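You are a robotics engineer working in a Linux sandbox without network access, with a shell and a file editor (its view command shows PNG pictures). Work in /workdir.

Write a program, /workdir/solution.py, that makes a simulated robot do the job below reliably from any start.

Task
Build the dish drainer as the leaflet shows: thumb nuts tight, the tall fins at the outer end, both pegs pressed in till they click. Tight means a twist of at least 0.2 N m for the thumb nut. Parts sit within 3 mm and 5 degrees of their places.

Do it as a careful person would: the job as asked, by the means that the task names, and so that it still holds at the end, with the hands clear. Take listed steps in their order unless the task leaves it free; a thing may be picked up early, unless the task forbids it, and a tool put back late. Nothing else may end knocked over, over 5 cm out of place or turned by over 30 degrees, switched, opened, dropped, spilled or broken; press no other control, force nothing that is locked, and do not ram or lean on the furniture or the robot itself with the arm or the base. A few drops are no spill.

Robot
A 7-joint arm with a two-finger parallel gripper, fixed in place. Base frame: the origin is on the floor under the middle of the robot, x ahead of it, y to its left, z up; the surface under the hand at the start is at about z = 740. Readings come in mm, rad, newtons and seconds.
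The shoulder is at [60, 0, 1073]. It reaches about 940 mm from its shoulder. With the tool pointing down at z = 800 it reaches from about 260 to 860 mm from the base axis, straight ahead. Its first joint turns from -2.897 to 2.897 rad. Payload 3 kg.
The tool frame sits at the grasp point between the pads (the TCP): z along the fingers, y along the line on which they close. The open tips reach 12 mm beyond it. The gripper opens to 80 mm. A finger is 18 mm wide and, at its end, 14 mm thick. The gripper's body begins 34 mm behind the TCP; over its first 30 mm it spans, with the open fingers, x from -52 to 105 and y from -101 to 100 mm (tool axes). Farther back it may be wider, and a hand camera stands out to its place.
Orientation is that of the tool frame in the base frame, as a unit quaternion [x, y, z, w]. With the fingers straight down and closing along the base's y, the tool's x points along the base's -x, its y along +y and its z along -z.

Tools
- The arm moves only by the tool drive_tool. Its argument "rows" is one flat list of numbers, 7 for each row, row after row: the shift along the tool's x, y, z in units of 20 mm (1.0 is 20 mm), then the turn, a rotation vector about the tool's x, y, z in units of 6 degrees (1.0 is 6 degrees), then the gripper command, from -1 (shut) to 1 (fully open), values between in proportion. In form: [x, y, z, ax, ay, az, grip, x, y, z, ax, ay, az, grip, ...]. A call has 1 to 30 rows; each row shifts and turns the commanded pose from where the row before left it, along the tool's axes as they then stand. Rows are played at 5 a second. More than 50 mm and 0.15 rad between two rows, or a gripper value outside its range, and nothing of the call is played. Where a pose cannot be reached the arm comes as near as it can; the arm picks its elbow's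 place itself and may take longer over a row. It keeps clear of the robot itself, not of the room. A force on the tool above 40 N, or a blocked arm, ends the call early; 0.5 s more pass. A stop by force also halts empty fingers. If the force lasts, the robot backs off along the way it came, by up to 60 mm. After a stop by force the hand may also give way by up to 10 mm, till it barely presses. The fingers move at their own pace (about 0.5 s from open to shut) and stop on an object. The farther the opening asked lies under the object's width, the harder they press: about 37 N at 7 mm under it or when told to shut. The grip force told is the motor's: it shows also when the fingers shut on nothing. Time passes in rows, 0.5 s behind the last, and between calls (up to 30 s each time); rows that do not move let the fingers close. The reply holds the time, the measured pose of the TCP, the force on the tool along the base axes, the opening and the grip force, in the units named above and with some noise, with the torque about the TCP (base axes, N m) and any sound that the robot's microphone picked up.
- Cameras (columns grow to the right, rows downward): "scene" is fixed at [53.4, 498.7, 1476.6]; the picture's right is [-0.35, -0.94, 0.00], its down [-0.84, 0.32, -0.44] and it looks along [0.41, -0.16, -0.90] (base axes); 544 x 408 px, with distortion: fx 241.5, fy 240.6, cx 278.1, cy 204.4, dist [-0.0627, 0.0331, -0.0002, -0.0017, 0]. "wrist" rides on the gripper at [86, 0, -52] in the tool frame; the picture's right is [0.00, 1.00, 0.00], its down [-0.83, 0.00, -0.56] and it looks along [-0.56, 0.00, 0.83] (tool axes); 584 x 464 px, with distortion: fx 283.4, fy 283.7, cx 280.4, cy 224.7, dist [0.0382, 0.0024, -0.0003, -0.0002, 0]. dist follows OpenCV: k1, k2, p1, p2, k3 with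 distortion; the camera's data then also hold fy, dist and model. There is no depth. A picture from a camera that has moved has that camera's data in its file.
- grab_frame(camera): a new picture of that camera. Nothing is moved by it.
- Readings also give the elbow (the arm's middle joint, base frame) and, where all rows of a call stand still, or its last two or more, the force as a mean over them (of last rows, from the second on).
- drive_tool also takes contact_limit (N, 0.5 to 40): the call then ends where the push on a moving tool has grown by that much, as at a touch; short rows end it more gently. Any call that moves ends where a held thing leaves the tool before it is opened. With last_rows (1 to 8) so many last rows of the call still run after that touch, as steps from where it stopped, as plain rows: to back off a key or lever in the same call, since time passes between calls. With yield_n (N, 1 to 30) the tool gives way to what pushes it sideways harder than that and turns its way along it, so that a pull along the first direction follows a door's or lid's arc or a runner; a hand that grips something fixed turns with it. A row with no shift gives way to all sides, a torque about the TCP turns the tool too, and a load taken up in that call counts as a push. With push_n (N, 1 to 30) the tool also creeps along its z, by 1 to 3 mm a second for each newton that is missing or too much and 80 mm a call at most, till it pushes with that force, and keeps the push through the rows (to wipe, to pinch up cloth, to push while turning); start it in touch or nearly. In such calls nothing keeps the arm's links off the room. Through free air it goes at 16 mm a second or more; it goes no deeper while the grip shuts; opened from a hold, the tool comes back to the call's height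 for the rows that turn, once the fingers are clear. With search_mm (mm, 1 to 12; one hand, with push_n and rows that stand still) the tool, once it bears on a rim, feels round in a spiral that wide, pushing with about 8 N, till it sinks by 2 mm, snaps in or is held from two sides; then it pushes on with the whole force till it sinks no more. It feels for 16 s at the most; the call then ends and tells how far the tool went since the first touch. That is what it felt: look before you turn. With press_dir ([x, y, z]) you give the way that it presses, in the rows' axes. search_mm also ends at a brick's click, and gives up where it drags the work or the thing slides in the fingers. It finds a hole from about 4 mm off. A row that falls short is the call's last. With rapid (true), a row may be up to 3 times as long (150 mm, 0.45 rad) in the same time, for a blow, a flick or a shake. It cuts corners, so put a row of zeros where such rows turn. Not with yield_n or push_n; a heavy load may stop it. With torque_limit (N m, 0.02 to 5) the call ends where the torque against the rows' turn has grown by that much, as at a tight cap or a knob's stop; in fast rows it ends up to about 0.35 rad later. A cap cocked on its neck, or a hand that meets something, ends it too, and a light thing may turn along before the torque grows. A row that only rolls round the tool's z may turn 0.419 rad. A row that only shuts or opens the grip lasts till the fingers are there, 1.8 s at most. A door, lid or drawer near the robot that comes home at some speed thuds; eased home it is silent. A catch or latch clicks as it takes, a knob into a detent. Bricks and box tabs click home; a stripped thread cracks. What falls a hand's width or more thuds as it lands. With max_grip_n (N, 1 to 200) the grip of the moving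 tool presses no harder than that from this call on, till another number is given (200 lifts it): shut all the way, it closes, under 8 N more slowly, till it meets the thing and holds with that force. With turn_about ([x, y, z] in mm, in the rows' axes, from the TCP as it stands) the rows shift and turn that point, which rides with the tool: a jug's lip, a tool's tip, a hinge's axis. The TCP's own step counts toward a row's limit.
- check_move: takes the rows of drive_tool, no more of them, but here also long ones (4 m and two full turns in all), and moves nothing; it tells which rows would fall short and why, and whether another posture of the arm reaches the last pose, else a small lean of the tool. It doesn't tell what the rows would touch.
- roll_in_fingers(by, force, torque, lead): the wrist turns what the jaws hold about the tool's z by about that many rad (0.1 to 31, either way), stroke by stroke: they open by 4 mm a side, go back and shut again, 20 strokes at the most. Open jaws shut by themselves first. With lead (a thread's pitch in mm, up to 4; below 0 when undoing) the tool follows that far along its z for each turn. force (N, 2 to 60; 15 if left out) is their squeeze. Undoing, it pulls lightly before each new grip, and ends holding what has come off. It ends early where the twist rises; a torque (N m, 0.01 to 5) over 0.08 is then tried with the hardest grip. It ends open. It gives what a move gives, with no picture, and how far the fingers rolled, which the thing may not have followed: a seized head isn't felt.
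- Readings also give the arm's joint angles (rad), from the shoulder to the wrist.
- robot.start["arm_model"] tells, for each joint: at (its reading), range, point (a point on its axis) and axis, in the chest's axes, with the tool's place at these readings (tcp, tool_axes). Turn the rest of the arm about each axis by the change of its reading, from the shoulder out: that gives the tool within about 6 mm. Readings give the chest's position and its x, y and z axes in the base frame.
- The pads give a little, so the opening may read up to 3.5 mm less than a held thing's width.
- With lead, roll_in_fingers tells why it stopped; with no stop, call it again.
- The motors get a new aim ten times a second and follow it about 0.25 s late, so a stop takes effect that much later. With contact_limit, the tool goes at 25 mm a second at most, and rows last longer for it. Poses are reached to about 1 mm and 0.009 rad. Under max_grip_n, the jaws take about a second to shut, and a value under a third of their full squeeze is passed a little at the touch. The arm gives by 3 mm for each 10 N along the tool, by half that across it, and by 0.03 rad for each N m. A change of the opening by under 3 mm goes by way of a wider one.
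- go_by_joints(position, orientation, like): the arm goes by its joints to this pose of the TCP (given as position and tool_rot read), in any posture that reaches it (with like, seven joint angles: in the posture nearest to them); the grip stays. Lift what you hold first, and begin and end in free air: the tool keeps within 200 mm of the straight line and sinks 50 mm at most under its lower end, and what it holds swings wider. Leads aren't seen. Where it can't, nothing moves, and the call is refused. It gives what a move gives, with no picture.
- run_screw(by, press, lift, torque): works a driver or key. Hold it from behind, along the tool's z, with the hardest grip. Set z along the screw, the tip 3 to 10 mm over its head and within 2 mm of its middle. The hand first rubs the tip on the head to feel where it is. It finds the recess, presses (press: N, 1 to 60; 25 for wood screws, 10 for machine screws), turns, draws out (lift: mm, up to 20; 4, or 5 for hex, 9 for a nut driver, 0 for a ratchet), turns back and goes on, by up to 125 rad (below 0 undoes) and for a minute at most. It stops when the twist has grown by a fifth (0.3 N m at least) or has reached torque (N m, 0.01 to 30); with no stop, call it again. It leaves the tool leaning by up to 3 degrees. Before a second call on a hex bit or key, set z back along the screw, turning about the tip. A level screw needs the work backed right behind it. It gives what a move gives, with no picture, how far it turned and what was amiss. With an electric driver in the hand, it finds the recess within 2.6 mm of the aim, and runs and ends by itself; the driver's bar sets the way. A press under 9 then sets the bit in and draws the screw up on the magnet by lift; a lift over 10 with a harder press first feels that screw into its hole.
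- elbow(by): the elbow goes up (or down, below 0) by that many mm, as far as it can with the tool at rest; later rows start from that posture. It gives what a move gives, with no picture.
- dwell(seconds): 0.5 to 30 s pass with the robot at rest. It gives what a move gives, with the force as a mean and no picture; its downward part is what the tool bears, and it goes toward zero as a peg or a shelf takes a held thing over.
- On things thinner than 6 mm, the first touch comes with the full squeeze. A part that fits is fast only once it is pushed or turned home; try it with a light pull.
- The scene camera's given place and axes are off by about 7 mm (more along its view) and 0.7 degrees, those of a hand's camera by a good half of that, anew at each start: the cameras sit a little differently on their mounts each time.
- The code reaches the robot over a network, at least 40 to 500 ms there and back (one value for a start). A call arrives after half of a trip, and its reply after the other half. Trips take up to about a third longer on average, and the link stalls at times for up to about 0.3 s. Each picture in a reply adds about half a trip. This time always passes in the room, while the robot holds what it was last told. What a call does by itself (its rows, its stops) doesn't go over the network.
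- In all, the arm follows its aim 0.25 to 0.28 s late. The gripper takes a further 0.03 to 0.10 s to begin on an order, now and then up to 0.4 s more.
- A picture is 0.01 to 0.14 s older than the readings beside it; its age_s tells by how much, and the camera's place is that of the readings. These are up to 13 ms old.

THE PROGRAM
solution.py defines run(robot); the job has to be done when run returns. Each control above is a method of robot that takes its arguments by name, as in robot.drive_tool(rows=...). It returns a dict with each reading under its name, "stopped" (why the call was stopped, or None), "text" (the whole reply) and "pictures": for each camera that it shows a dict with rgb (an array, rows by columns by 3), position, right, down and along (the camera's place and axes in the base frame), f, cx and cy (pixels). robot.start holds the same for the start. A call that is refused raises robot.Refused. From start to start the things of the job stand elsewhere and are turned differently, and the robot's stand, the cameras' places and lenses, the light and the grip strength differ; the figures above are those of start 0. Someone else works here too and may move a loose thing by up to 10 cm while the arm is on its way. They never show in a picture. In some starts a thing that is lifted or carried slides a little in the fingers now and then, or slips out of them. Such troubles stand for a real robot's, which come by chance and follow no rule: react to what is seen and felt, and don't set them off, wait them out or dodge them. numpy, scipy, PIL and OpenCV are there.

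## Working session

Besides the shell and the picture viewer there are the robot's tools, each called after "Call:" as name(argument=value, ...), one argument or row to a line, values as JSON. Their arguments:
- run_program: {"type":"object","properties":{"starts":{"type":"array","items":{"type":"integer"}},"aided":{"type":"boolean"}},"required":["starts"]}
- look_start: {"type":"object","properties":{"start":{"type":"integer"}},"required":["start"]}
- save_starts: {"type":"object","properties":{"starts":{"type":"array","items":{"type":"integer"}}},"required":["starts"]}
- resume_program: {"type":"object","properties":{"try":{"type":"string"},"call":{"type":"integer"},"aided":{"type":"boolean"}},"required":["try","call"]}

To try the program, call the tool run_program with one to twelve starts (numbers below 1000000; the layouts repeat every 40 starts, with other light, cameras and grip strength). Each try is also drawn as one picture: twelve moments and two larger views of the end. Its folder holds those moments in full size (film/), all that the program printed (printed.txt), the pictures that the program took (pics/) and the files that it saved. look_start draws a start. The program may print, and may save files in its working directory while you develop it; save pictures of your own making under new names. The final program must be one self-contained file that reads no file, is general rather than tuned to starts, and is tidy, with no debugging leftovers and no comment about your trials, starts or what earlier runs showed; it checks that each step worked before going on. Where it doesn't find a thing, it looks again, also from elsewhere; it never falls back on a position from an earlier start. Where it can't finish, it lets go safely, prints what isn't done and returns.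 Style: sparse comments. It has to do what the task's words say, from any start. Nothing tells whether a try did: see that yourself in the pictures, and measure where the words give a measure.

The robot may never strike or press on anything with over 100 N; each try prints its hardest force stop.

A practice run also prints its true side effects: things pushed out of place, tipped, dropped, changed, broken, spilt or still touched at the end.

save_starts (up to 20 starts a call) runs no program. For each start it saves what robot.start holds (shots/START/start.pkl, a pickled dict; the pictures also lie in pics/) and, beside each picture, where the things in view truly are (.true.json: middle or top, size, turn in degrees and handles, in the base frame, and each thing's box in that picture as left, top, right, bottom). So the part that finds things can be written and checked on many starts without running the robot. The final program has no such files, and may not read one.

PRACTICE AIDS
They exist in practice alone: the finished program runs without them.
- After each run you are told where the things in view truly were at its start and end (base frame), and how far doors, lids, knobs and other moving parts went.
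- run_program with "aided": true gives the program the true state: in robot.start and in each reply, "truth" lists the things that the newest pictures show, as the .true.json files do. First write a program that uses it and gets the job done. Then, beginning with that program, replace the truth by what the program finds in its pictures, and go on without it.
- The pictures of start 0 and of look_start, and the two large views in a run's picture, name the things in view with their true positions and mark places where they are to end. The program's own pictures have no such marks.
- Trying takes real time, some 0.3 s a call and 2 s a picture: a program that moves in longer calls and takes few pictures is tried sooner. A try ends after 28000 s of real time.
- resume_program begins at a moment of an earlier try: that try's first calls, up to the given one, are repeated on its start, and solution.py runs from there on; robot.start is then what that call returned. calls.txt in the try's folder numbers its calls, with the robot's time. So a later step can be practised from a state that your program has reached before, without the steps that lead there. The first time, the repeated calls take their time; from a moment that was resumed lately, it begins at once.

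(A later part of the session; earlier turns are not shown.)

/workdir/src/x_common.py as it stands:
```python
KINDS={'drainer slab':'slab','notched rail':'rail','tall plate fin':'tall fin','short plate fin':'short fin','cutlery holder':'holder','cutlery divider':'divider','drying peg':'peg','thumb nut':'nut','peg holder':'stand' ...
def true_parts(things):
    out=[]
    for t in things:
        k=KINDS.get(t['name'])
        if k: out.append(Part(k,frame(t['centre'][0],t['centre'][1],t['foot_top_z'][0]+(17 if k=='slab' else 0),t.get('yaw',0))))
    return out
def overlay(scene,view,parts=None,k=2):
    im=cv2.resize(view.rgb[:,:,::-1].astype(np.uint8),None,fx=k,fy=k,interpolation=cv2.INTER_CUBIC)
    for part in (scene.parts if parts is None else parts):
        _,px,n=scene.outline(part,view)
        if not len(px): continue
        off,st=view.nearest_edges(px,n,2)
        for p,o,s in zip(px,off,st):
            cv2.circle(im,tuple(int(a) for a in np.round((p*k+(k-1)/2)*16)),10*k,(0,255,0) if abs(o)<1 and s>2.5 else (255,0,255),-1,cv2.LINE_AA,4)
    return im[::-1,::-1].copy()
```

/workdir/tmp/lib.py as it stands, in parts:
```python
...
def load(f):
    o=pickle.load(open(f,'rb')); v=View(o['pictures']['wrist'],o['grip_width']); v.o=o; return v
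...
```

```bash
cd /workdir; ls tmp | head -80; cat tmp/lib.py tmp/sm.py tmp/ed.py tmp/feas.py tmp/ov.py; ls runs; df -h /workdir | tail -1
```

```text
_all.py
base.py
c1.py
c2.py
c3.py
c4.py
collect_tail.py
d0.png
d1.png
d10.png
d11.png
d12.png
d13.png
d14.png
d2.png
d3.png
d4.png
d5.png
d6.png
d7.png
d8.png
d9.png
det0.pkl
det1.pkl
det10.pkl
det12.pkl
det22.pkl
det24.pkl
det3.pkl
det30.pkl
det32.pkl
det38.pkl
det4.pkl
det8.pkl
e1.py
e2.py
e3.py
e4.py
e5.py
e6.py
e7.py
ed.py
f0.png
f1.png
f2.png
f3.png
f4.png
feas.py
gt.pkl
h0.png
h1.png
h2.png
h3.png
h4.png
h5.png
lay.py
lay0.png
lay20.png
lib.py
m0.png
m12.png
m18.png
m2.py
m24.png
m3.py
m30.png
m36.png
m6.png
m_slab.py
meas.py
mont.py
n0.png
n1.png
n2.png
n3.png
n4.png
n5.png
o1.txt
o2.txt
ortho.py
import glob,pickle,time,sys,os
_src=''.join(open(f).read() for f in sorted(glob.glob('/workdir/src/[a-w]_*.py')))
open('/workdir/tmp/_all.py','w').write(_src)
exec(compile(_src,'/workdir/tmp/_all.py','exec'))
np.set_printoptions(suppress=True,precision=2,linewidth=200)
def note(*a): print(*a) if 'QUIET' not in os.environ else 0
exec(open('/workdir/src/x_common.py').read())
def load(f):
    o=pickle.load(open(f,'rb')); v=View(o['pictures']['wrist'],o['grip_width']); v.o=o; return v
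STARTS=(0,1,3,4,8,10,12,22,24,30,32,38)
def survey(s): return [load(f'/workdir/runs/009_start{s}/{n}.pkl') for n in 'v0 v1 v2 v3 v4 v5 c0 c1 c2 c3'.split()]
def truths(views):
    seen={}
    for v in views:
        for t in v.o.get('truth',[]): seen[(t['name'],tuple(t['centre']))]=t
    return list(seen.values())
GT=pickle.load(open('/workdir/tmp/gt.pkl','rb'))
def gt_scene(s):
    sc=Scene(); sc.mount=GT[s][0].copy(); sc.parts=[Part(k,p) for k,p in GT[s][1]]; sc.table=sc.of('slab')[0].pose[2,3]-17; return sc
import sys,glob,re
for d in sorted(sum([glob.glob('/workdir/runs/%s*'%a) for a in sys.argv[1:]],[])):
    try: L=open(d+'/log.txt').read().splitlines()
    except: print(d,'no log'); continue
    print('==',d.split('/')[-1],L[-1].strip(),open(d+'/printed.txt').read()[-200:].strip())
    cur=''; n=0; pic=''
    for i,l in enumerate(L):
        w=l.split()
        if '[p' in l: pic=w[1]
        if ' pick ' in l: cur=' '.join(w[2:4]).split('[')[0]; n=0
        bad=any(k in l for k in('SETBACK','GONE','LOST','travel','Error','File "','put down','WARN')) or ('HEARD' in l and 'snap' not in l)
        if 'found' in l and i>35: bad=True
        if 'down True' in l: n+=1; bad=n>1
        nums=lambda s:[float(x) for x in re.findall(r'-?\d+\.?\d*',s)]
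        if 'sits' in l:
            v=nums(l.split('[')[1]); bad=max(map(abs,v[:6]))>2.4 or v[6]<0.5
        if 'in hand' in l and 'in hand' not in L[i-1] and i+1<len(L):
            a,b=nums(l.split('hand')[1]),nums(L[i+1].split('hand')[1]); 
            if b[0]>a[0]+0.1 or a[0]<0.5: bad=True; l+=' ->'+L[i+1].split('hand')[1]
        if '  slab [' in l: v=nums(l.split('[')[1]); bad=max(map(abs,v[:2]))>1.5 or v[3]<0.6
        if 'seen' in l: v=nums(l.split('seen')[1]); bad=v[0]<0.6 or max(map(abs,v[1:]))>3
        if bad: print('  ',cur,pic,re.sub(' +',' ',l)[:150])
def sub(p,a,b,c=1):
    p='/workdir/src/'+p; s=open(p).read(); assert a in s,(p,a); open(p,'w').write(s.replace(a,b) if c==0 else s.replace(a,b,c))
def cut(p,a,b,new):
    p='/workdir/src/'+p; s=open(p).read(); i=s.index(a); j=s.index(b,i) if b else len(s); open(p,'w').write(s[:i]+new+s[j:])
exec(open('/workdir/tmp/lib.py').read()); import json
def layout(s):
    seen={}
    for c in ('scene','wrist'):
        for t in json.load(open(f'/workdir/shots/{s}/pics/000_{c}.true.json'))['things']: seen[(t['name'],tuple(t['centre']))]=t
    sc=Scene(); sc.parts=[p for p in true_parts(seen.values()) if p.kind not in('peg','rack','stand')]; slab=sc.of('slab')[0]
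    fins=sc.of('tall fin')+sc.of('short fin')
    if len(fins)==6: sc.parts.append(Part('rack',frame(*np.mean([f.pose[:2,3] for f in fins],0),740,heading(fins[0].pose[:3,0]))))
    for d in sc.of('divider'):
        sc.parts.append(Part('stand',d.pose@frame(56,0,-18)))
        sc.parts+=[Part('peg',d.pose@frame(x,0,-12)) for x in(56,112)]
    out=slab.pose[:3,1]*np.sign(slab.pose[:2,1]@slab.pose[:2,3])
    sc.parts.append(Part('leaflet',frame(*slab.pose[:2,3],740,heading(out))@frame(130)))
    return sc
for s in map(int,sys.argv[1:]):
    j=Job.__new__(Job); sc=j.scene=layout(s); j.slab=sc.of('slab')[0]; out=[]; t=time.time()
    for kind,seat in STEPS:
        if not sc.loose(kind): out.append('?'); continue
        c,g,p=min([(*j.best_grip(p,seat),p) for p in sc.loose(kind)],key=lambda o:o[0]); tag=''
        if g is None:
            c,g,p=min([(*j.best_grip(p,None),p) for p in sc.loose(kind)],key=lambda o:o[0]); tag='RELAY'
        if kind=='nut':
            try: tag+='<%d>'%np.ptp(Room(sc,p).sweep(j.slab.pose@seat@grips('nut')[0].pose))
            except Setback: tag+='<NONE>'
        out.append('%s%.0f%s'%(kind[0],c,tag)); p.seat=seat; p.pose=j.slab.pose@seat
    print(s,' '.join(out),'%.0fs'%(time.time()-t),flush=True)
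exec(open('/workdir/tmp/lib.py').read())
# ov.py out cols scale files...
def scene_of(v):
    sc=Scene(); sc.mount=v.o['mount']
    for k,p,s in v.o['parts']:
        q=Part(k,p); q.seat=s; sc.parts.append(q)
    sc.table=sc.of('slab')[0].pose[2,3]-17 if sc.of('slab') else 740
    return sc
if __name__=='__main__':
    out,cols,k=sys.argv[1],int(sys.argv[2]),float(sys.argv[3]); ims=[]
    for f in sys.argv[4:]:
        v=load(f); im=cv2.resize(overlay(scene_of(v),v,[] if 'RAW' in os.environ else None),None,fx=k/2,fy=k/2,interpolation=cv2.INTER_AREA)
        cv2.putText(im,f.split('/')[-1][:-4],(3,16),0,0.55,(0,0,255),2); ims.append(im)
    while len(ims)%cols: ims.append(np.zeros_like(ims[0]))
    cv2.imwrite(out,np.vstack([np.hstack(ims[i:i+cols]) for i in range(0,len(ims),cols)]))
002_start1
004_start0
005_start0
006_start0
007_start0
008_start0
008_start3
009_start0
009_start1
009_start10
009_start12
009_start22
009_start24
009_start3
009_start30
009_start32
009_start38
009_start4
009_start8
010_start0
011_start0
012_start0
013_start0
014_start0
015_start0
016_start0
017_start0
018_start41
018_start42
018_start43
019_start44
019_start45
019_start46
019_start47
019_start48
019_start49
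019_start50
019_start51
019_start52
019_start53
019_start54
019_start55
/dev/vda        252G  2.8G   79G   4% /
```

```bash
cd /workdir; ls runs/019_start46 | grep -v '^p0' ; ls runs/019_start46/film; export OMP_NUM_THREADS=1; RAW=1 python3 tmp/ov.py tmp/o1.png 3 1 runs/019_start46/p044[3-7].pkl runs/019_start49/p0032.pkl runs/019_start55/p0049.pkl; tail -30 runs/019_start46/log.txt; tail -20 runs/019_start49/log.txt; tail -20 runs/019_start55/log.txt
```

```text
calls.txt
film
film.png
log.txt
pics
printed.txt
solution.py
00_0s.png
01_30s.png
02_100s.png
03_129s.png
04_161s.png
05_205s.png
06_285s.png
07_354s.png
08_439s.png
09_544s.png
10_755s.png
11_885s.png
 792   LOST [221.7 748.9 871.5] stopped in row 2: the held thing left the tool; the commanded pose is now the measured one 
 792   SETBACK the short fin slipped out of the fingers
 794   [p0443]
 798   [p0445]
 801   [p0447]
 804   [p0449]
 809   [p0451]
 812   [p0453]
 816   [p0455]
 820   [p0457]
 823   [p0459]
 827   [p0461]
 831   [p0463]
 834   [p0465]
 838   [p0467]
 842   [p0469]
 845   [p0471]
 849   [p0473]
 852   [p0475]
 855   [p0477]
 858   [p0479]
 861   [p0481]
 865   [p0483]
 868   [p0485]
 871   [p0487]
 874   [p0489]
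 878   [p0491]
 881   [p0493]
 884   [p0495]
 884 END
 786   in hand 0.42 [ -2.   -0.   -1.2   0.  -12.1   0. ]
 786   slab [0.1 0.4 0.1] 0.90 147
 792   down False [ 1.   0.3 11.5] [0.1 0.2 0.5] stopped in row 4: the force on
 794   down False [-0.5  0.2 11.3] [-0.5  0.4  1.6] stopped in row 3: the force on
 803   down True [-2.5 -1.8  1.4] [ 0.9 -1.   0.9] stopped in row 5: it sank and bears again, or is held from two sides; the commanded pose i
 811   sweep -105.0 195.0 pull [-1.1 -0.9  0.3] stopped in row 3: the force on
 820   stroke 600 25.4 [-3.1  2.1 -0.6] 0.01 
 830   stroke 900 25.4 [-0.9  1.2  0.5] 0.01 
 840   stroke 1201 25.3 [ 1.1 -0.2 -0.2] 0.01 
 850   stroke 1501 25.4 [ 0.4 -1.   0.5] 0.03 
 861   stroke 1802 25.2 [ 0.2 -1.   0.2] -0.02 
 871   stroke 2102 25.1 [ 0.  -0.1 -0.9] 0.02 
 882   stroke 2402 24.9 [0.3 0.4 0.3] 0.02 
 892   stroke 2703 24.9 [-0.3 -0.5 -0.6] 0.01 
 902   stroke 3003 24.8 [-0.3 -0.4  0.6] -0.02 
 912   stroke 3304 25.1 [ 0.2 -0.7  1.1] 0.01 
 922   stroke 3604 25.1 [-1.2  0.2  1.1] 0.0 
 932   stroke 3905 24.9 [-1.8 -1.7  0.9] 0.0 
 943   stroke 4205 25.0 [-0.5  0.1  0.3] 0.02 
 947 END
 444   [p0168]
 444   seen 0.55 [-1.4  2.8 -0.  -0.   0.   0.1]
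 449   width 0.0 [-0.2  0.7 -0.5] [-0.1  0.7  0.1  0.1 -0.   0.1] None
 452   SETBACK the rail was missed
 452 pick rail [ 597.5 -127.4  751.8] grip [  0.   0.  16.   0.  -0. 180.] turn -32
 454   [p0175]
 454   seen 0.48 [-0.   1.   0.  -0.   0.   0.1]
 460   width 0.0 [-1.3  0.2 -0.6] [-0.1 -0.2  1.   0.1 -0.   0.1] None
 463   SETBACK the rail was missed
 463 pick rail [ 596.9 -128.1  751.8] grip [  0.   0.  16.   0.  -0. 180.] turn -31
 465   [p0182]
 465   seen 0.41 [ 5.5  0.3  0.  -0.   0.  -0. ]
 470   width 0.2 [-0.2 -1.  -0.3] [-0.5  0.9  0.   0.1 -0.  -0. ] None
 474   SETBACK the rail was missed
 474 pick rail [ 592.7 -124.5  751.8] grip [  0.   0.  16.   0.  -0. 180.] turn -32
 475   [p0189]
 475   seen 0.50 [-1.3 -0.3 -0.  -0.   0.   0. ]
 481   width 0.0 [ 0.6  0.5 -0.5] [ 0.   0.8 -0.6  0.1 -0.   0. ] None
 484   SETBACK the rail was missed
 484 END
```

View /workdir/tmp/o1.png

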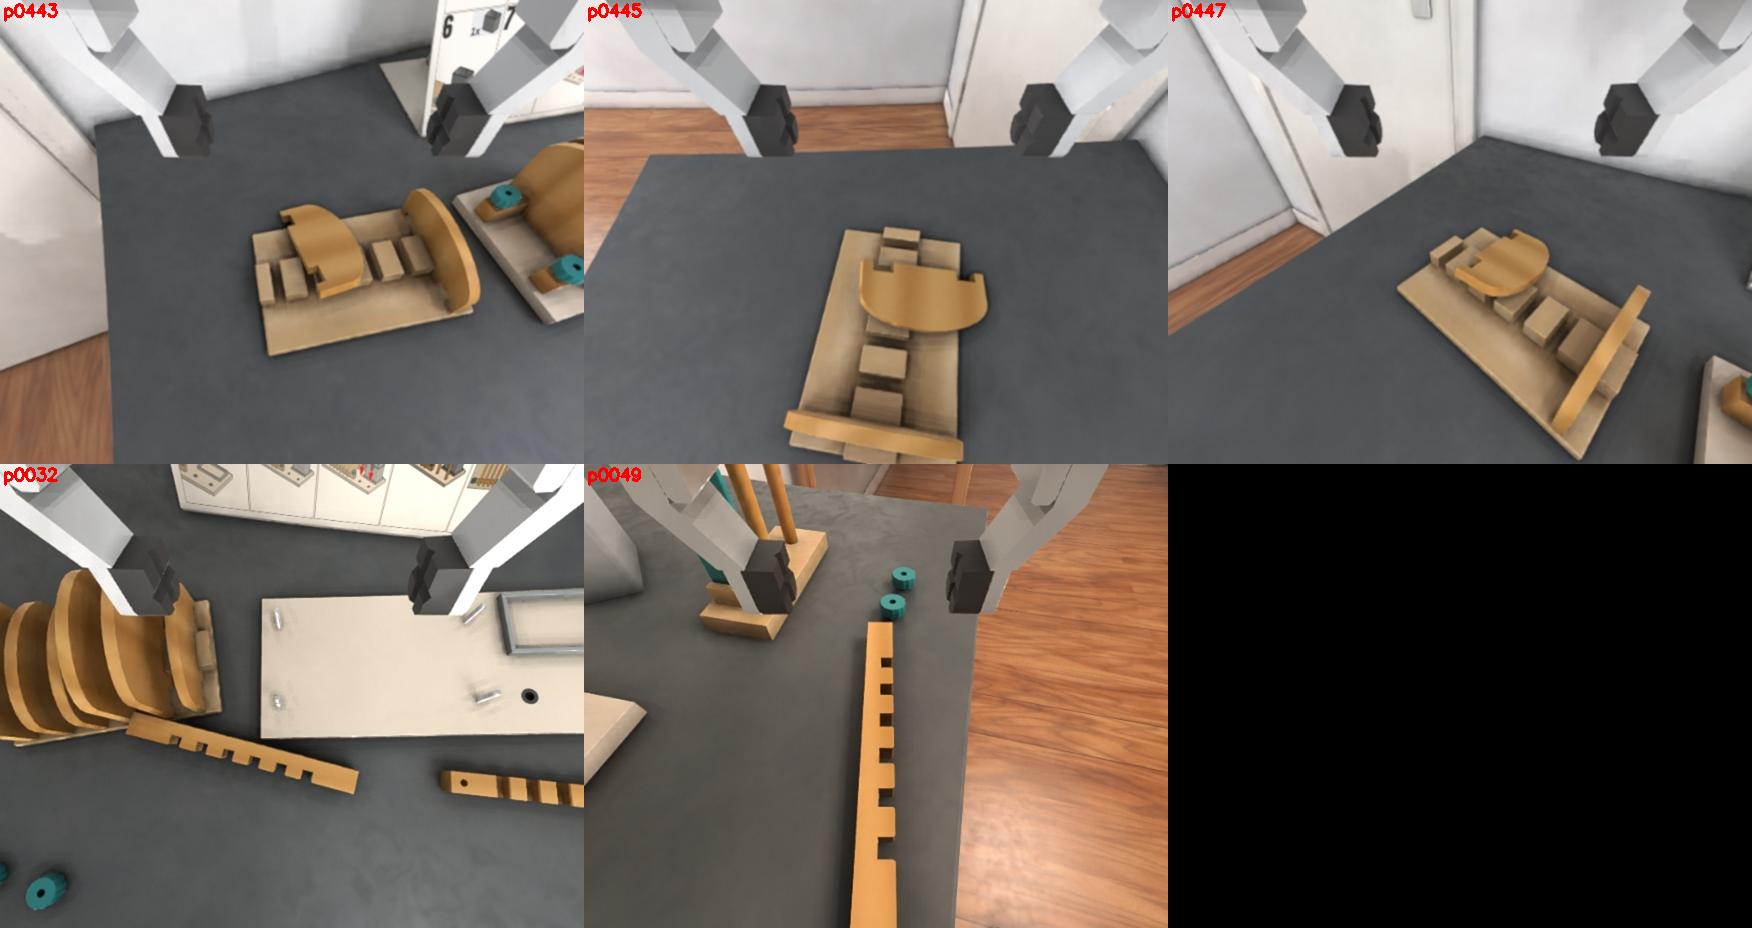

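```bash
cd /workdir; python3 -c "
import pickle,numpy as np
for s in (0,7):
    o=pickle.load(open(f'shots/{s}/start.pkl','rb')); print(o.keys()); m=o['arm_model']
    import json; print(json.dumps(m,default=lambda a:np.round(a,3).tolist())[:1500])
"; grep -h -A12 'pick peg' runs/018_*/log.txt runs/019_start5[013]/log.txt | grep -E 'pick|seen|in hand|down|width' | cut -c1-110 | head -80
```

```text
dict_keys(['stopped', 'text', 'time_s', 'position', 'tool_rot', 'force', 'torque', 'grip_width', 'grip_force', 'joint angles', 'elbow', 'chest position', 'chest axes', 'pictures', 'arm_model'])
{"at": [0.2131, -0.53285, 0.01484, 2.59181, 0.00855, 1.08298, 0.22183], "range": [[-2.86234, 2.86234], [-1.72788, 1.72788], [-2.86234, 2.86234], [0.10472, 3.03687], [-2.86234, 2.86234], [-0.57596, 3.12414], [-3.64774, 2.07694]], "point": [[60.0, 0.0, 0.0], [60.0, 0.0, 0.0], [-96.9, -33.9, 272.2], [-27.7, -17.7, 314.1], [340.7, 66.1, 206.9], [340.7, 66.1, 206.9], [426.6, 85.4, 99.8]], "axis": [[0.0, 0.0, 1.0], [-0.2114, 0.9774, 0.0], [-0.4965, -0.1074, 0.8614], [-0.2238, 0.9746, -0.0075], [0.8616, 0.1943, -0.469], [-0.22, 0.9755, 0.0], [-0.0003, -0.0001, -1.0]], "slides": [false, false, false, false, false, false, false], "tcp": [426.5, 85.4, -0.2], "tool_axes": [[-1.0, 0.0001, 0.0003], [0.0001, 1.0, -0.0001], [-0.0003, -0.0001, -1.0]]}
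dict_keys(['stopped', 'text', 'time_s', 'position', 'tool_rot', 'force', 'torque', 'grip_width', 'grip_force', 'joint angles', 'elbow', 'chest position', 'chest axes', 'pictures', 'arm_model'])
{"at": [0.91595, -0.24051, 0.00297, 2.29406, 0.0007, 1.08786, 0.91839], "range": [[-2.86234, 2.86234], [-1.72788, 1.72788], [-2.86234, 2.86234], [0.10472, 3.03687], [-2.86234, 2.86234], [-0.57596, 3.12414], [-3.64774, 2.07694]], "point": [[60.0, 0.0, 0.0], [60.0, 0.0, 0.0], [14.2, -59.7, 306.9], [62.8, 4.0, 326.6], [292.4, 304.8, 221.4], [292.4, 304.8, 221.4], [345.9, 374.7, 114.4]], "axis": [[0.0, 0.0, 1.0], [-0.7932, 0.609, 0.0], [-0.145, -0.1889, 0.9712], [-0.7949, 0.6068, -0.0007], [0.5377, 0.7038, -0.4642], [-0.7947, 0.607, -0.0001], [0.0002, 0.0001, -1.0]], "slides": [false, false, false, false, false, false, false], "tcp": [345.9, 374.7, 14.4], "tool_axes": [[-1.0, 0.0, -0.0002], [0.0, 1.0, 0.0001], [0.0002, 0.0001, -1.0]]}
1066 pick peg [791.5   2.1 808.1] grip [  0.   0. 112.   0.  -0.  15.] turn 15
1070   seen 0.96 [-0.1  0.8 -0.  -0.  -0.   0. ]
1076   width 16.3 [ 0.3 -0.3  0.4] [ 1.1 -0.6 -0.  -0.1  0.2  0.1] None
1083   in hand 0.92 [-0.1  0.  -0.1 -0.1 -0.  -0. ]
1083   in hand 0.91 [-5.1  0.   3.7 -0.1  1.7 -0. ]
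1089   down False [0.8 0.8 5.4] [-0.4 -0.4 -0.2] stopped in row 8: the force on
1103 pick peg [754.4  44.5 808.1] grip [  0.   0. 112.   0.  -0.  30.] turn 26
1106   seen 0.91 [ 0.2  0.6 -0.   0.   0.   0. ]
1111   width 16.2 [0.4 0.3 0.5] [ 0.5 -0.1 -0.1 -0.2 -0.3 -0. ] None
1117   in hand 0.95 [ 0.  -0.   0.  -0.1 -0.1  0. ]
1117   in hand 0.97 [-3.1 -0.   2.4 -0.   1.   0. ]
1124   down False [-0.9 -0.2  5.3] [ 0.6  0.7 -0.7] stopped in row 8: the force on
 907 pick peg [622.8  79.  808.5] grip [  0.   0. 112.   0.  -0.  30.] turn 22
 910   seen 0.86 [-0.2  0.4  0.   0.   0.   0. ]
 915   width 15.8 [0.3 0.3 0.3] [-0.4  0.4 -0.5  0.3 -0.  -0.1] None
 922   in hand 0.95 [ 0.   0.1  0.  -0.1 -0.1  0. ]
 922   in hand 0.94 [-3.2  0.1  2.7 -0.1  1.2 -0. ]
 928   down False [0.1 0.1 5.4] [ 0.3 -1.  -0.6] stopped in row 8: the force on
 941 pick peg [658.4  35.8 808.5] grip [  0.   0. 112.   0.  -0.  30.] turn 27
 945   seen 0.91 [ 0.1  0.6 -0.   0.  -0.   0. ]
 950   width 16.2 [-0.2 -0.4  0.6] [-0.6  0.2 -1.6  0.  -0.1  0.1] None
 956   in hand 0.92 [-0.1  0.  -0.1  0.1  0.   0. ]
 956   in hand 0.88 [-3.7 -0.   2.7  0.1  1.3 -0. ]
 962   down False [ 0.4 -0.3  4.6] [ 1.2  0.  -0.9] stopped in row 8: the force on
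 954 pick peg [ 462.3 -317.9  808.3] grip [  0.   0. 112.  -0.  -0. -15.] turn 23
 958   seen 0.87 [ 0.   0.5 -0.   0.  -0.   0. ]
 963   width 16.2 [ 0.9 -0.5  0.4] [ 0.5 -0.1 -0.   0.   0.1 -0.1] None
 969   in hand 0.97 [-0.1  0.1 -0.1 -0.1 -0.1 -0. ]
 969   in hand 0.91 [-3.7 -0.   2.4 -0.1  1.4  0. ]
 975   down False [ 0.7  0.6 10.9] [ 0.4 -0.2 -0.4] stopped in row 5: the force on
 977   down False [0.5 0.2 5. ] [-0.3  1.  -0.2] stopped in row 5: the force on
 990 pick peg [ 490.8 -366.   808.2] grip [  0.   0. 112.  -0.  -0. -15.] turn 25
 994   seen 0.85 [ 0.2 -0.2 -0.  -0.   0.   0. ]
1000   width 15.8 [-0.8 -0.2  0. ] [-0.1  0.9 -0.4 -0.1 -0.2  0.2] None
1006   in hand 0.89 [-0.   0.   0.1  0.   0.  -0. ]
1006   in hand 0.91 [-3.5 -0.   4.   0.   0.9  0. ]
1012   down False [ 0.2 -0.1  6. ] [ 0.3  0.3 -1.2] stopped in row 8: the force on
 910 pick peg [729.   55.4 807.7] grip [  0.   0. 112.   0.  -0.  30.] turn 25
 914   seen 0.97 [-0.1  1.1 -0.  -0.  -0.   0. ]
 919   width 16.1 [0.4 0.5 0.3] [ 0.4  0.1  0.5  0.3  0.1 -0.1] None
 926   in hand 0.95 [ 0.   0.4 -0.  -0.7 -0.3 -0. ]
 926   in hand 0.58 [ -9.1   0.1   7.1  -0.1 -11.2  -0. ]
 932   down False [0.5 0.2 5.2] [ 1.4  0.7 -1.8] stopped in row 8: the force on
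 946 pick peg [772.5  19.7 807.7] grip [  0.   0. 112.   0.  -0.  15.] turn 13
 950   seen 0.98 [-0.1  1.6 -0.  -0.  -0.   0. ]
 954   width 15.9 [0.  0.4 0. ] [-0.3  0.8 -0.3 -0.   0.2 -0.1] None
 961   in hand 0.95 [-0.   0.   0.   0.1 -0.2  0. ]
 961   in hand 0.86 [-4.7  0.   3.9  0.1  1.5 -0. ]
 966   down False [ 0.3 -0.1 11.6] [-0.9  0.7  0.4] stopped in row 5: the force on
 968   down False [0.6 0.3 5.5] [ 0.9  0.3 -1. ] stopped in row 6: the force on
 929 pick peg [ 515.7 -276.   808.6] grip [  0.   0. 112.  -0.  -0. -15.] turn 16
 933   seen 0.93 [-0.2  0.3 -0.  -0.   0.  -0. ]
 938   width 16.0 [-0.5  0.1  0.5] [ 1.  -0.1 -1.   0.  -0.  -0.2] None
 945   in hand 0.95 [-0.2 -0.  -0.2 -0.1 -0.2 -0. ]
 945   in hand 0.91 [-4.1  0.   2.4 -0.1  1.  -0. ]
 950   down False [ 0.8 -0.5  5.8] [-0.6  0.4 -0.5] stopped in row 8: the force on
 964 pick peg [ 513.4 -220.   808.6] grip [  0.   0. 112.   0.  -0.   0.] turn 26
 967   seen 0.84 [-0.2  0.1 -0.   0.  -0.   0. ]
 971   width 15.9 [-0.8 -0.3  0.9] [ 0.3 -0.  -1.4  0.2  0.   0.2] None
 977   in hand 0.95 [-0.2 -0.1 -0.2  0.1 -0.2  0. ]
 977   in hand 0.97 [-1.5 -0.1  0.6  0.1  0.2  0. ]
 982   down False [-0.6  0.2  5. ] [ 0.2 -0.5 -0.8] stopped in row 8: the force on
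 865 pick peg [652.9 -36.8 808.7] grip [  0.   0. 112.   0.  -0.  15.] turn 19
 869   seen 0.98 [ 0.3  0.4 -0.   0.  -0.  -0. ]
 874   width 16.3 [ 0.4 -0.6  0.6] [-0.5  0.8  0.7 -0.1 -0.1 -0.1] None
 881   in hand 0.94 [ 0.  -0.   0.1  0.2 -0.2 -0. ]
 881   in hand 0.86 [-7.  -0.1  5.4  0.2  2.2  0. ]
 886   down False [-0.6  0.6 11. ] [ 0.7 -0.2  0.4] stopped in row 6: the force on
 888   down False [-0.3  0.2  5.1] [ 1.1  0.7 -0.4] stopped in row 5: the force on
 900 pick peg [633.   15.7 808.7] grip [  0.   0. 112.   0.  -0.  15.] turn 13
 904   seen 0.95 [ 0.2 -0.5  0.  -0.  -0.  -0. ]
 908   width 16.3 [-0.6 -0.1  0.1] [-0.  -0.   0.6 -0.3  0.2 -0.1] None
 914   in hand 0.95 [-0.1 -0.  -0.   0.1 -0.1  0. ]
 914   in hand 0.95 [-3.7 -0.   2.6  0.1  1.2  0. ]
 919   down False [ 0.7  0.5 10.8] [ 0.8  0.2 -0.3] stopped in row 6: the force on
 921   down False [0.6 0.3 5.6] [ 0.  -0.6  0.5] stopped in row 5: the force on
```

```bash
cd /workdir; grep -h -B1 'stroke.*torque\|stroke.*twist' runs/019_start5[013]/log.txt | cut -c1-130 | head -40; sed -n 1,45p runs/019_start44/log.txt | cut -c1-120 | tail -22; tail -5 runs/019_start44/log.txt; cat runs/019_start44/printed.txt; python3 - <<'E'
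import cv2,numpy as np
ims=[cv2.imread(f'/workdir/shots/{s}/pics/000_scene.png') for s in (0,4,7,12,30,37)]
cv2.imwrite('/workdir/tmp/o1.png',np.vstack([np.hstack(ims[:3]),np.hstack(ims[3:])]))
E
```

```text
 225   stroke 2102 25.0 [ 0.1 -2.1 -1. ] 0.05 
 233   stroke 2175 25.2 [-0.3 -0.9  0.3] 0.03 stopped in row 5: the torque grew by the amount asked; the c
 242   stroke 2204 24.7 [ 0.2  0.1 -0.8] -0.1 stopped in row 13: the torque grew by the amount asked; the 
--
 388   stroke 2104 24.8 [-2.5 -1.7  0.2] 0.05 
 395   stroke 2215 25.5 [0.4 0.5 0.6] 0.09 stopped in row 6: the torque grew by the amount asked; the c
 404   stroke 2239 25.0 [-0.2  2.5 -1.2] -0.18 stopped in row 11: the torque grew by the amount asked; the 
--
 500   stroke 2101 25.0 [-3.4 -2.1 -1.2] -0.01 
 508   stroke 2161 25.6 [ 0.   0.2 -0.6] 0.02 stopped in row 4: the torque grew by the amount asked; the c
 516   stroke 2177 24.9 [-0.2  0.3 -0.3] -0.26 stopped in row 8: the torque grew by the amount asked; the c
--
 621   stroke 2121 25.7 [-1.8  1.3  0.4] -0.02 
 630   stroke 2203 25.4 [-0.3 -1.1  0.9] 0.13 stopped in row 5: the torque grew by the amount asked; the c
 639   stroke 2233 24.9 [-0.5 -1.9  1.2] -0.14 stopped in row 13: the torque grew by the amount asked; the 
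--
 295   stroke 2129 24.8 [-2.2 -2.7  0.5] -0.01 
 302   stroke 2234 24.8 [-0.5 -1.6  0.9] 0.03 stopped in row 6: the torque grew by the amount asked; the c
 312   stroke 2265 24.9 [-1.6 -0.1  1.3] -0.17 stopped in row 14: the torque grew by the amount asked; the 
--
 472   stroke 2131 25.1 [ 0.7  0.5 -0.3] 0.0 
 479   stroke 2208 25.5 [0.8 0.6 0.3] 0.03 stopped in row 6: the torque grew by the amount asked; the c
 487   stroke 2222 25.5 [-0.3  0.1 -0.6] -0.13 stopped in row 7: the torque grew by the amount asked; the c
--
 586   stroke 2103 24.9 [-3.7 -0.4  0. ] -0.03 
 594   stroke 2183 25.2 [-1.6  0.7  0.2] 0.03 stopped in row 5: the torque grew by the amount asked; the c
 602   stroke 2199 25.3 [-0.9 -0.6  0.7] -0.14 stopped in row 7: the torque grew by the amount asked; the c
--
 700   stroke 2104 25.1 [-6.2 -2.   0.1] -0.03 
 708   stroke 2162 25.4 [ 0.6  0.  -0.2] -0.02 stopped in row 4: the torque grew by the amount asked; the c
 716   stroke 2177 24.4 [ 0.8  0.2 -1. ] -0.13 stopped in row 7: the torque grew by the amount asked; the c
--
 221   stroke 2103 25.0 [-0.2  1.  -2.3] -0.01 
 229   stroke 2170 25.2 [-0.5 -1.1  0.5] -0.01 stopped in row 5: the torque grew by the amount asked; the c
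 237   stroke 2192 24.7 [ 0.3  1.1 -0.4] -0.2 stopped in row 10: the torque grew by the amount asked; the 
--
 338   stroke 2101 24.9 [ 0.8 -2.9  0.3] 0.06 
 347   stroke 2174 25.3 [-1.2 -0.3 -0.1] 0.0 stopped in row 5: the torque grew by the amount asked; the c
 354   stroke 2187 25.2 [-0.3 -0.1  0.9] -0.14 stopped in row 7: the torque grew by the amount asked; the c
--
  38 pick rail [158.8 394.8 751.2] grip [ 0.  0. 16.  0. -0.  0.] turn 28
  70   [p0022]
  70   seen 0.99 [-0.3  0.1 -0.  -0.  -0.  -0.1]
  76   width 19.6 [-0.3 -0.2  0.2] [-0.5 -0.4  1.5  0.   0.  -0. ] None
  78   end [  0.   0.   0.   0.   0. 180.] [ 2. 25.]
  81   [p0029]
  81   in hand 0.76 [ 0.3 -0.2 -0.1 -0.   0.  -0. ]
  81   in hand 0.77 [ 0.4 -0.2 -0.1 -0.   0.  -0. ]
  81   slab [-0.   0.2  0.1] 0.98 82
  89   down False [-0.2  0.2  0.2] [0.9 0.4 0.5] stopped in row 20: the force o
  93   [p0037]
  93   slab [-0.   0.1  0. ] 0.99 77
  93   sits rail [-0.1  0.2  0.2 -0.  -0.1 -0.1] 0.91
  93 pick rail [324.4 179.9 751.1] grip [ 0.  0. 16.  0. -0.  0.] turn 99
  96   [p0039]
  96   seen 0.99 [-0.2 -0.3 -0.   0.  -0.  -0. ]
 102   width 19.5 [ 0.7 -0.5 -0.5] [ 0.1  0.2  0.1  0.1 -0.  -0.1] None
 104   end [  0.   0.   0.   0.   0. 180.] [ 3. 26.]
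 108   [p0046]
 108   in hand 0.75 [ 0.1 -0.2  0.1 -0.  -0.1  0. ]
 108   in hand 0.75 [ 0.1 -0.2  0.1 -0.  -0.1  0. ]
 108   slab [-0.1 -0.4 -0.1] 0.99 72
 656   down False [0.4 1.2 0.9] [-0.3  1.   2.6] stopped in row 14: the force o
 660   [p0354]
 660   slab [-0.1  0.2  0. ] 0.99 164
 660   sits tall fin [ 0.   0.4  0.6 -0.  -0.2 -0.1] 1.00
 660 END
Stopped: no tall fin is within reach. Not done: tall fin, short fin, short fin, short fin, holder, divider, peg, peg
```

View /workdir/tmp/o1.png

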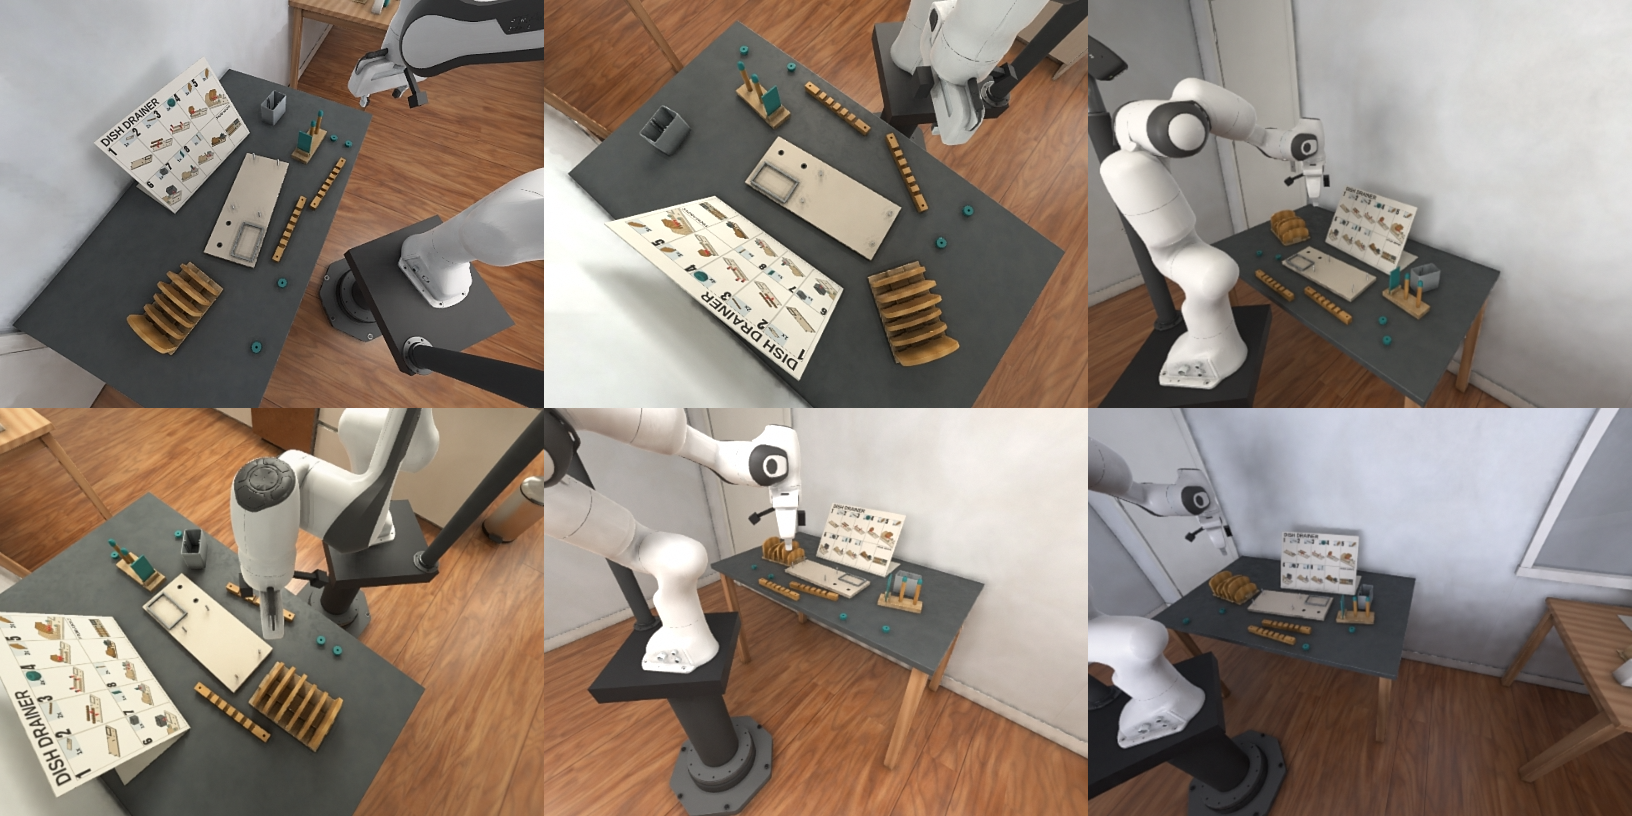

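```bash
cd /workdir; python3 tmp/sm.py 018 019 | grep -E '==|in hand|LOST' | awk '!/in hand/ || c[$0]++==0' | cut -c1-170 | awk '/==/{n=0} n++<5'; f=$(grep -A12 'pick peg' runs/019_start50/log.txt | grep -o 'p0[0-9]*' | tr '\n' ' '); echo $f; set -- $f; export OMP_NUM_THREADS=1; python3 tmp/ov.py tmp/o1.png 2 1.5 runs/019_start50/$3.pkl runs/019_start50/$4.pkl
```

```text
== 018_start41 1159 END 
== 018_start42 995 END 
   short fin [p0434]  770 in hand 0.75 [ 0.4 -0. -0.3 -0. 0.3 -0. ] -> 0.88 [ 3.6 0.1 1.4 0. -3.2 0. ]
== 018_start43 1047 END 
   short fin [p0481]  849 in hand 0.79 [ 0.1 0. 0. -0. 0.2 0.1] -> 0.90 [ 0.1 0. 0.8 -0.1 0.1 0.2]
== 019_start44 660 END Stopped: no tall fin is within reach. Not done: tall fin, short fin, short fin, short fin, holder, divider, peg, peg
== 019_start45 442 END Stopped: the nut did not catch the thread. Not done: nut, nut, nut, tall fin, tall fin, tall fin, short fin, short fin, short fin, holder, divider,
   nut  [p0142]  280 in hand 0.81 [-0.3 -0. -0.4 0. 0. 0. ] -> 0.92 [-2.9 -0. 1.1 0. -0.4 0. ]
== 019_start46 884 END Stopped: a short fin was not found. Not done: short fin, short fin, holder, divider, peg, peg
   tall fin [p0406]  735 in hand 0.59 [-0. -0.1 0. 0.4 -0.1 0.2] -> 0.81 [ 2.2 -0.1 11. 0.4 -7.2 0.2]
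   short fin [p0435]  792 LOST [221.7 748.9 871.5] stopped in row 2: the held thing left the tool; the commanded pose is now the measured one 
== 019_start47 1158 END Stopped: the peg did not click. Not done: peg
   peg  [p0708] 1150 in hand 0.70 [-0.1 0.1 -0. -0.1 -0.3 0. ] -> 0.91 [ -2.7 0.1 -10.2 -0.2 3.6 0. ]
== 019_start48 313 END Stopped: the nut did not catch the thread. Not done: nut, nut, nut, nut, tall fin, tall fin, tall fin, short fin, short fin, short fin, holder, div
   nut  [p0075]  170 in hand 0.12 [ 0. -0. 0.1 0. 0. 0. ] -> 0.85 [ -1.7 -0. 8. 0. -12.5 0. ]
   nut  [p0088]  190 in hand 0.00 [ 0. 0. 0. -0. 0. -0.] -> 0.77 [ 2.2 -0. 1. 0. -0.3 0. ]
   nut  [p0127]  248 in hand 0.31 [0.2 0. 0.3 0. 0.1 0. ] -> 0.81 [-1.7 0. 2.9 -0. -2. -0. ]
== 019_start49 947 END Stopped: a nut does not get tight. Not done: nut, nut, tall fin, tall fin, tall fin, short fin, short fin, short fin, holder, divider, peg, peg
   rail  [p0022]  84 LOST [401.8 343.9 894.2] stopped in row 7: the held thing left the tool; the commanded pose is now the measured one 
   rail  [p0060]  149 in hand 0.17 [-0.1 0. -0.3 0. -0.4 0.1] -> 0.50 [ 5.8 -0. -6.4 -0. -1.7 -0.1]
   rail  [p0069]  181 in hand 0.15 [-0. -0. -0. -0. -0. -0.] -> 0.64 [-9.1 0. 3.3 0. 12.5 0. ]
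   rail  [p0097]  280 in hand 0.60 [ 0.1 -0. 0.1 0. 0.3 -0. ] -> 0.80 [-7.9 -0. 6.2 0.1 2.8 -0. ]
== 019_start50 1001 END 
   tall fin [p0394]  728 in hand 0.56 [ 0.1 -0.1 0.1 -0. 0.4 -0. ] -> 0.71 [-7. 0.1 3.9 -0.1 5.1 0.1]
   tall fin [p0403]  758 in hand 0.57 [-0.2 0. -0.1 0.1 -0.7 -0. ] -> 0.76 [ 4.7 -0. -1.1 0. -3.9 -0. ]
== 019_start51 1014 END 
== 019_start52 538 END Stopped: a nut does not get tight. Not done: nut, nut, nut, nut, tall fin, tall fin, tall fin, short fin, short fin, short fin, holder, divider, pe
   nut  [p0074]  162 in hand 0.12 [ 0.1 0. 0.1 0. -0.1 -0. ] -> 0.85 [ 2. 0. 5.1 -0. -12.3 0. ]
== 019_start53 953 END 
== 019_start54 335 END Stopped: a nut does not get tight. Not done: nut, nut, nut, nut, tall fin, tall fin, tall fin, short fin, short fin, short fin, holder, divider, pe
== 019_start55 484 END Stopped: the rail was missed. Not done: rail, nut, nut, nut, nut, tall fin, tall fin, tall fin, short fin, short fin, short fin, holder, divider, p
   rail  [p0027]  78 in hand 0.71 [-0.2 0. -0.2 -0. 0.1 0. ] -> 0.89 [-0.7 0. 0.4 -0. 0.5 0. ]
   rail  [p0037]  104 LOST [515.8 95.9 784.5] None 
   rail  [p0056]  133 in hand 0.25 [ 0.4 0.1 0.6 -0. 0.6 0.2] -> 0.42 [ 4.4 -0.1 -1.3 -0. 1.3 -0.2]
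   rail  [p0065]  159 in hand 0.42 [ 0.2 0.1 -0.3 0. 1.4 0. ] -> 0.46 [ 1.6 0. -0.9 -0. 1.5 -0. ]
p0500 p0507 p0526 p0533
```

View /workdir/tmp/o1.png

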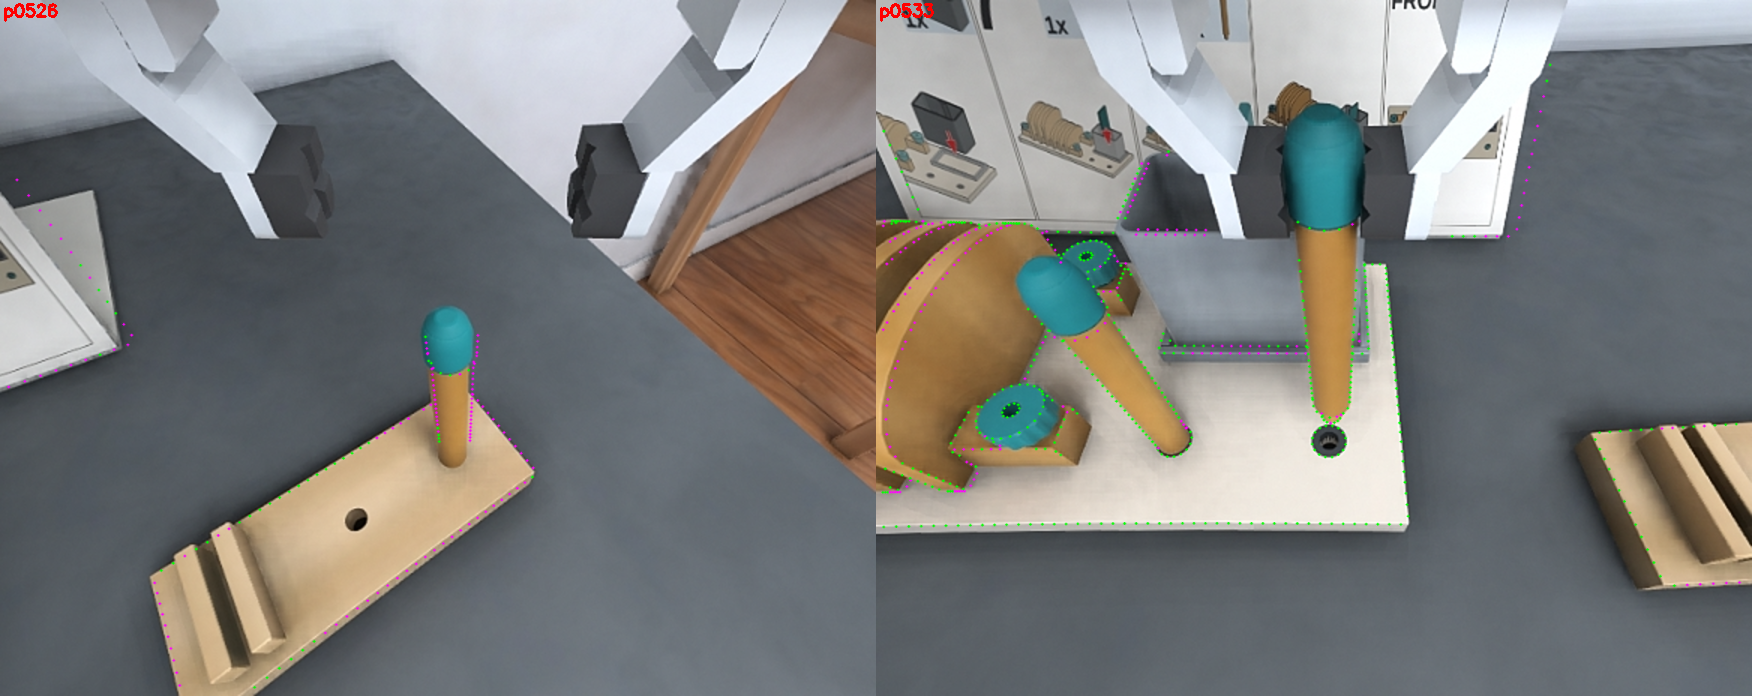

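```bash
cd /workdir; grep -B9 -A3 LOST runs/019_start55/log.txt | cut -c1-130; sed -n 36,46p runs/019_start55/calls.txt | cut -c1-220; grep -B5 LOST runs/019_start49/log.txt | cut -c1-130; sed -n 23,30p runs/019_start49/calls.txt | cut -c1-200; export OMP_NUM_THREADS=1; python3 tmp/ov.py tmp/o1.png 3 1 runs/019_start55/p0037.pkl runs/019_start55/p004[59].pkl
```

```text
  78   slab [ 0.1 -0.1 -0. ] 0.97 104
  86   down False [0.4 0.1 0.3] [ 0.1 -1.8  4.6] 
  90   [p0035]
  90   slab [ 0.1  0.  -0. ] 0.99 134
  90   sits rail [ 0.1 -0.1 -0.4  0.   0.1 -0.2] 0.97
  90 pick rail [517.2  95.4 752. ] grip [  0.   0.  16.   0.  -0. 180.] turn -44
  97   [p0037]
  97   seen 0.97 [ 0.1  0.3  0.1  0.   0.  -0. ]
 102   width 19.6 [ 0.2 -0.6 -0.4] [ 1.2  0.1 -0.1 -0.1 -0.1  0. ] None
 104   LOST [515.8  95.9 784.5] None 
 104   SETBACK the rail slipped out of the fingers
 106   [p0043]
 109   [p0045]
--
 346   end [  0.   0.   0.   0.   0. 180.] [ 1. 11.]
 349   [p0128]
 349   in hand 0.44 [-0.  -0.   0.   0.   0.9  0.2]
 349   in hand 0.44 [-0.6  0.   0.2  0.   1.2  0.1]
 349   slab [ 0.1 -0.1  0. ] 0.97 74
 354   down False [ 0.7 -0.3 34.2] [-0.4  0.1  0.5] stopped in row 4: the force on
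 355   down False [ 0.6 -0.6 34.1] [-0.5  0.3  0.6] stopped in row 3: the force on
 372   down True [ 3.   0.7 34. ] [-0.3  1.4  5.7] 
 378   HEARD thud
 378   LOST [557.6 322.8 828.8] stopped in row 7: the held thing left the tool; the commanded pose is now the measured one thud
 378   SETBACK the rail slipped out of the fingers
 384   [p0138]
 387   [p0140]
36 97.0 s drive_tool
37 97.1 s grab_frame
38 99.1 s drive_tool
39 101.3 s drive_tool
40 102.3 s drive_tool
41 103.7 s drive_tool
42 105.9 s drive_tool
43 106.0 s grab_frame
44 108.8 s drive_tool
45 108.9 s grab_frame
46 111.6 s drive_tool
  40 pick rail [296.6 344.3 751.3] grip [ 0.  0. 16.  0. -0.  0.] turn 68
  73   [p0022]
  73   seen 0.99 [ 0.2 -0.2  0.  -0.  -0.  -0.1]
  79   width 19.7 [0.8 0.  0.1] [-0.6  0.2 -0.8  0.1  0.  -0.3] None
  82   end [  0.   0.   0.   0.   0. 180.] [ 4. 27.]
  84   LOST [401.8 343.9 894.2] stopped in row 7: the held thing left the tool; the commanded pose is now the measured one 
--
 397 pick nut [612.2 -54.4 748.2] grip [ 0.  0. 15.  0. -0. 15.] turn 21
 403   [p0145]
 403   seen 0.88 [-0.1 -0.  -0.  -0.   0.   0. ]
 408   width 24.9 [-0.4 -0.4  0.5] [ 0.   0.1  0.5  0.  -0.1 -0.2] None
 414   HEARD thud
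 414   LOST [605.3  64.7 895.4] stopped in row 9: the held thing left the tool; the commanded pose is now the measured one thud
23 75.8 s drive_tool
24 78.2 s drive_tool
25 79.2 s drive_tool
26 81.0 s drive_tool
27 82.0 s drive_tool
28 84.2 s drive_tool
29 89.3 s drive_tool
30 89.5 s grab_frame
```

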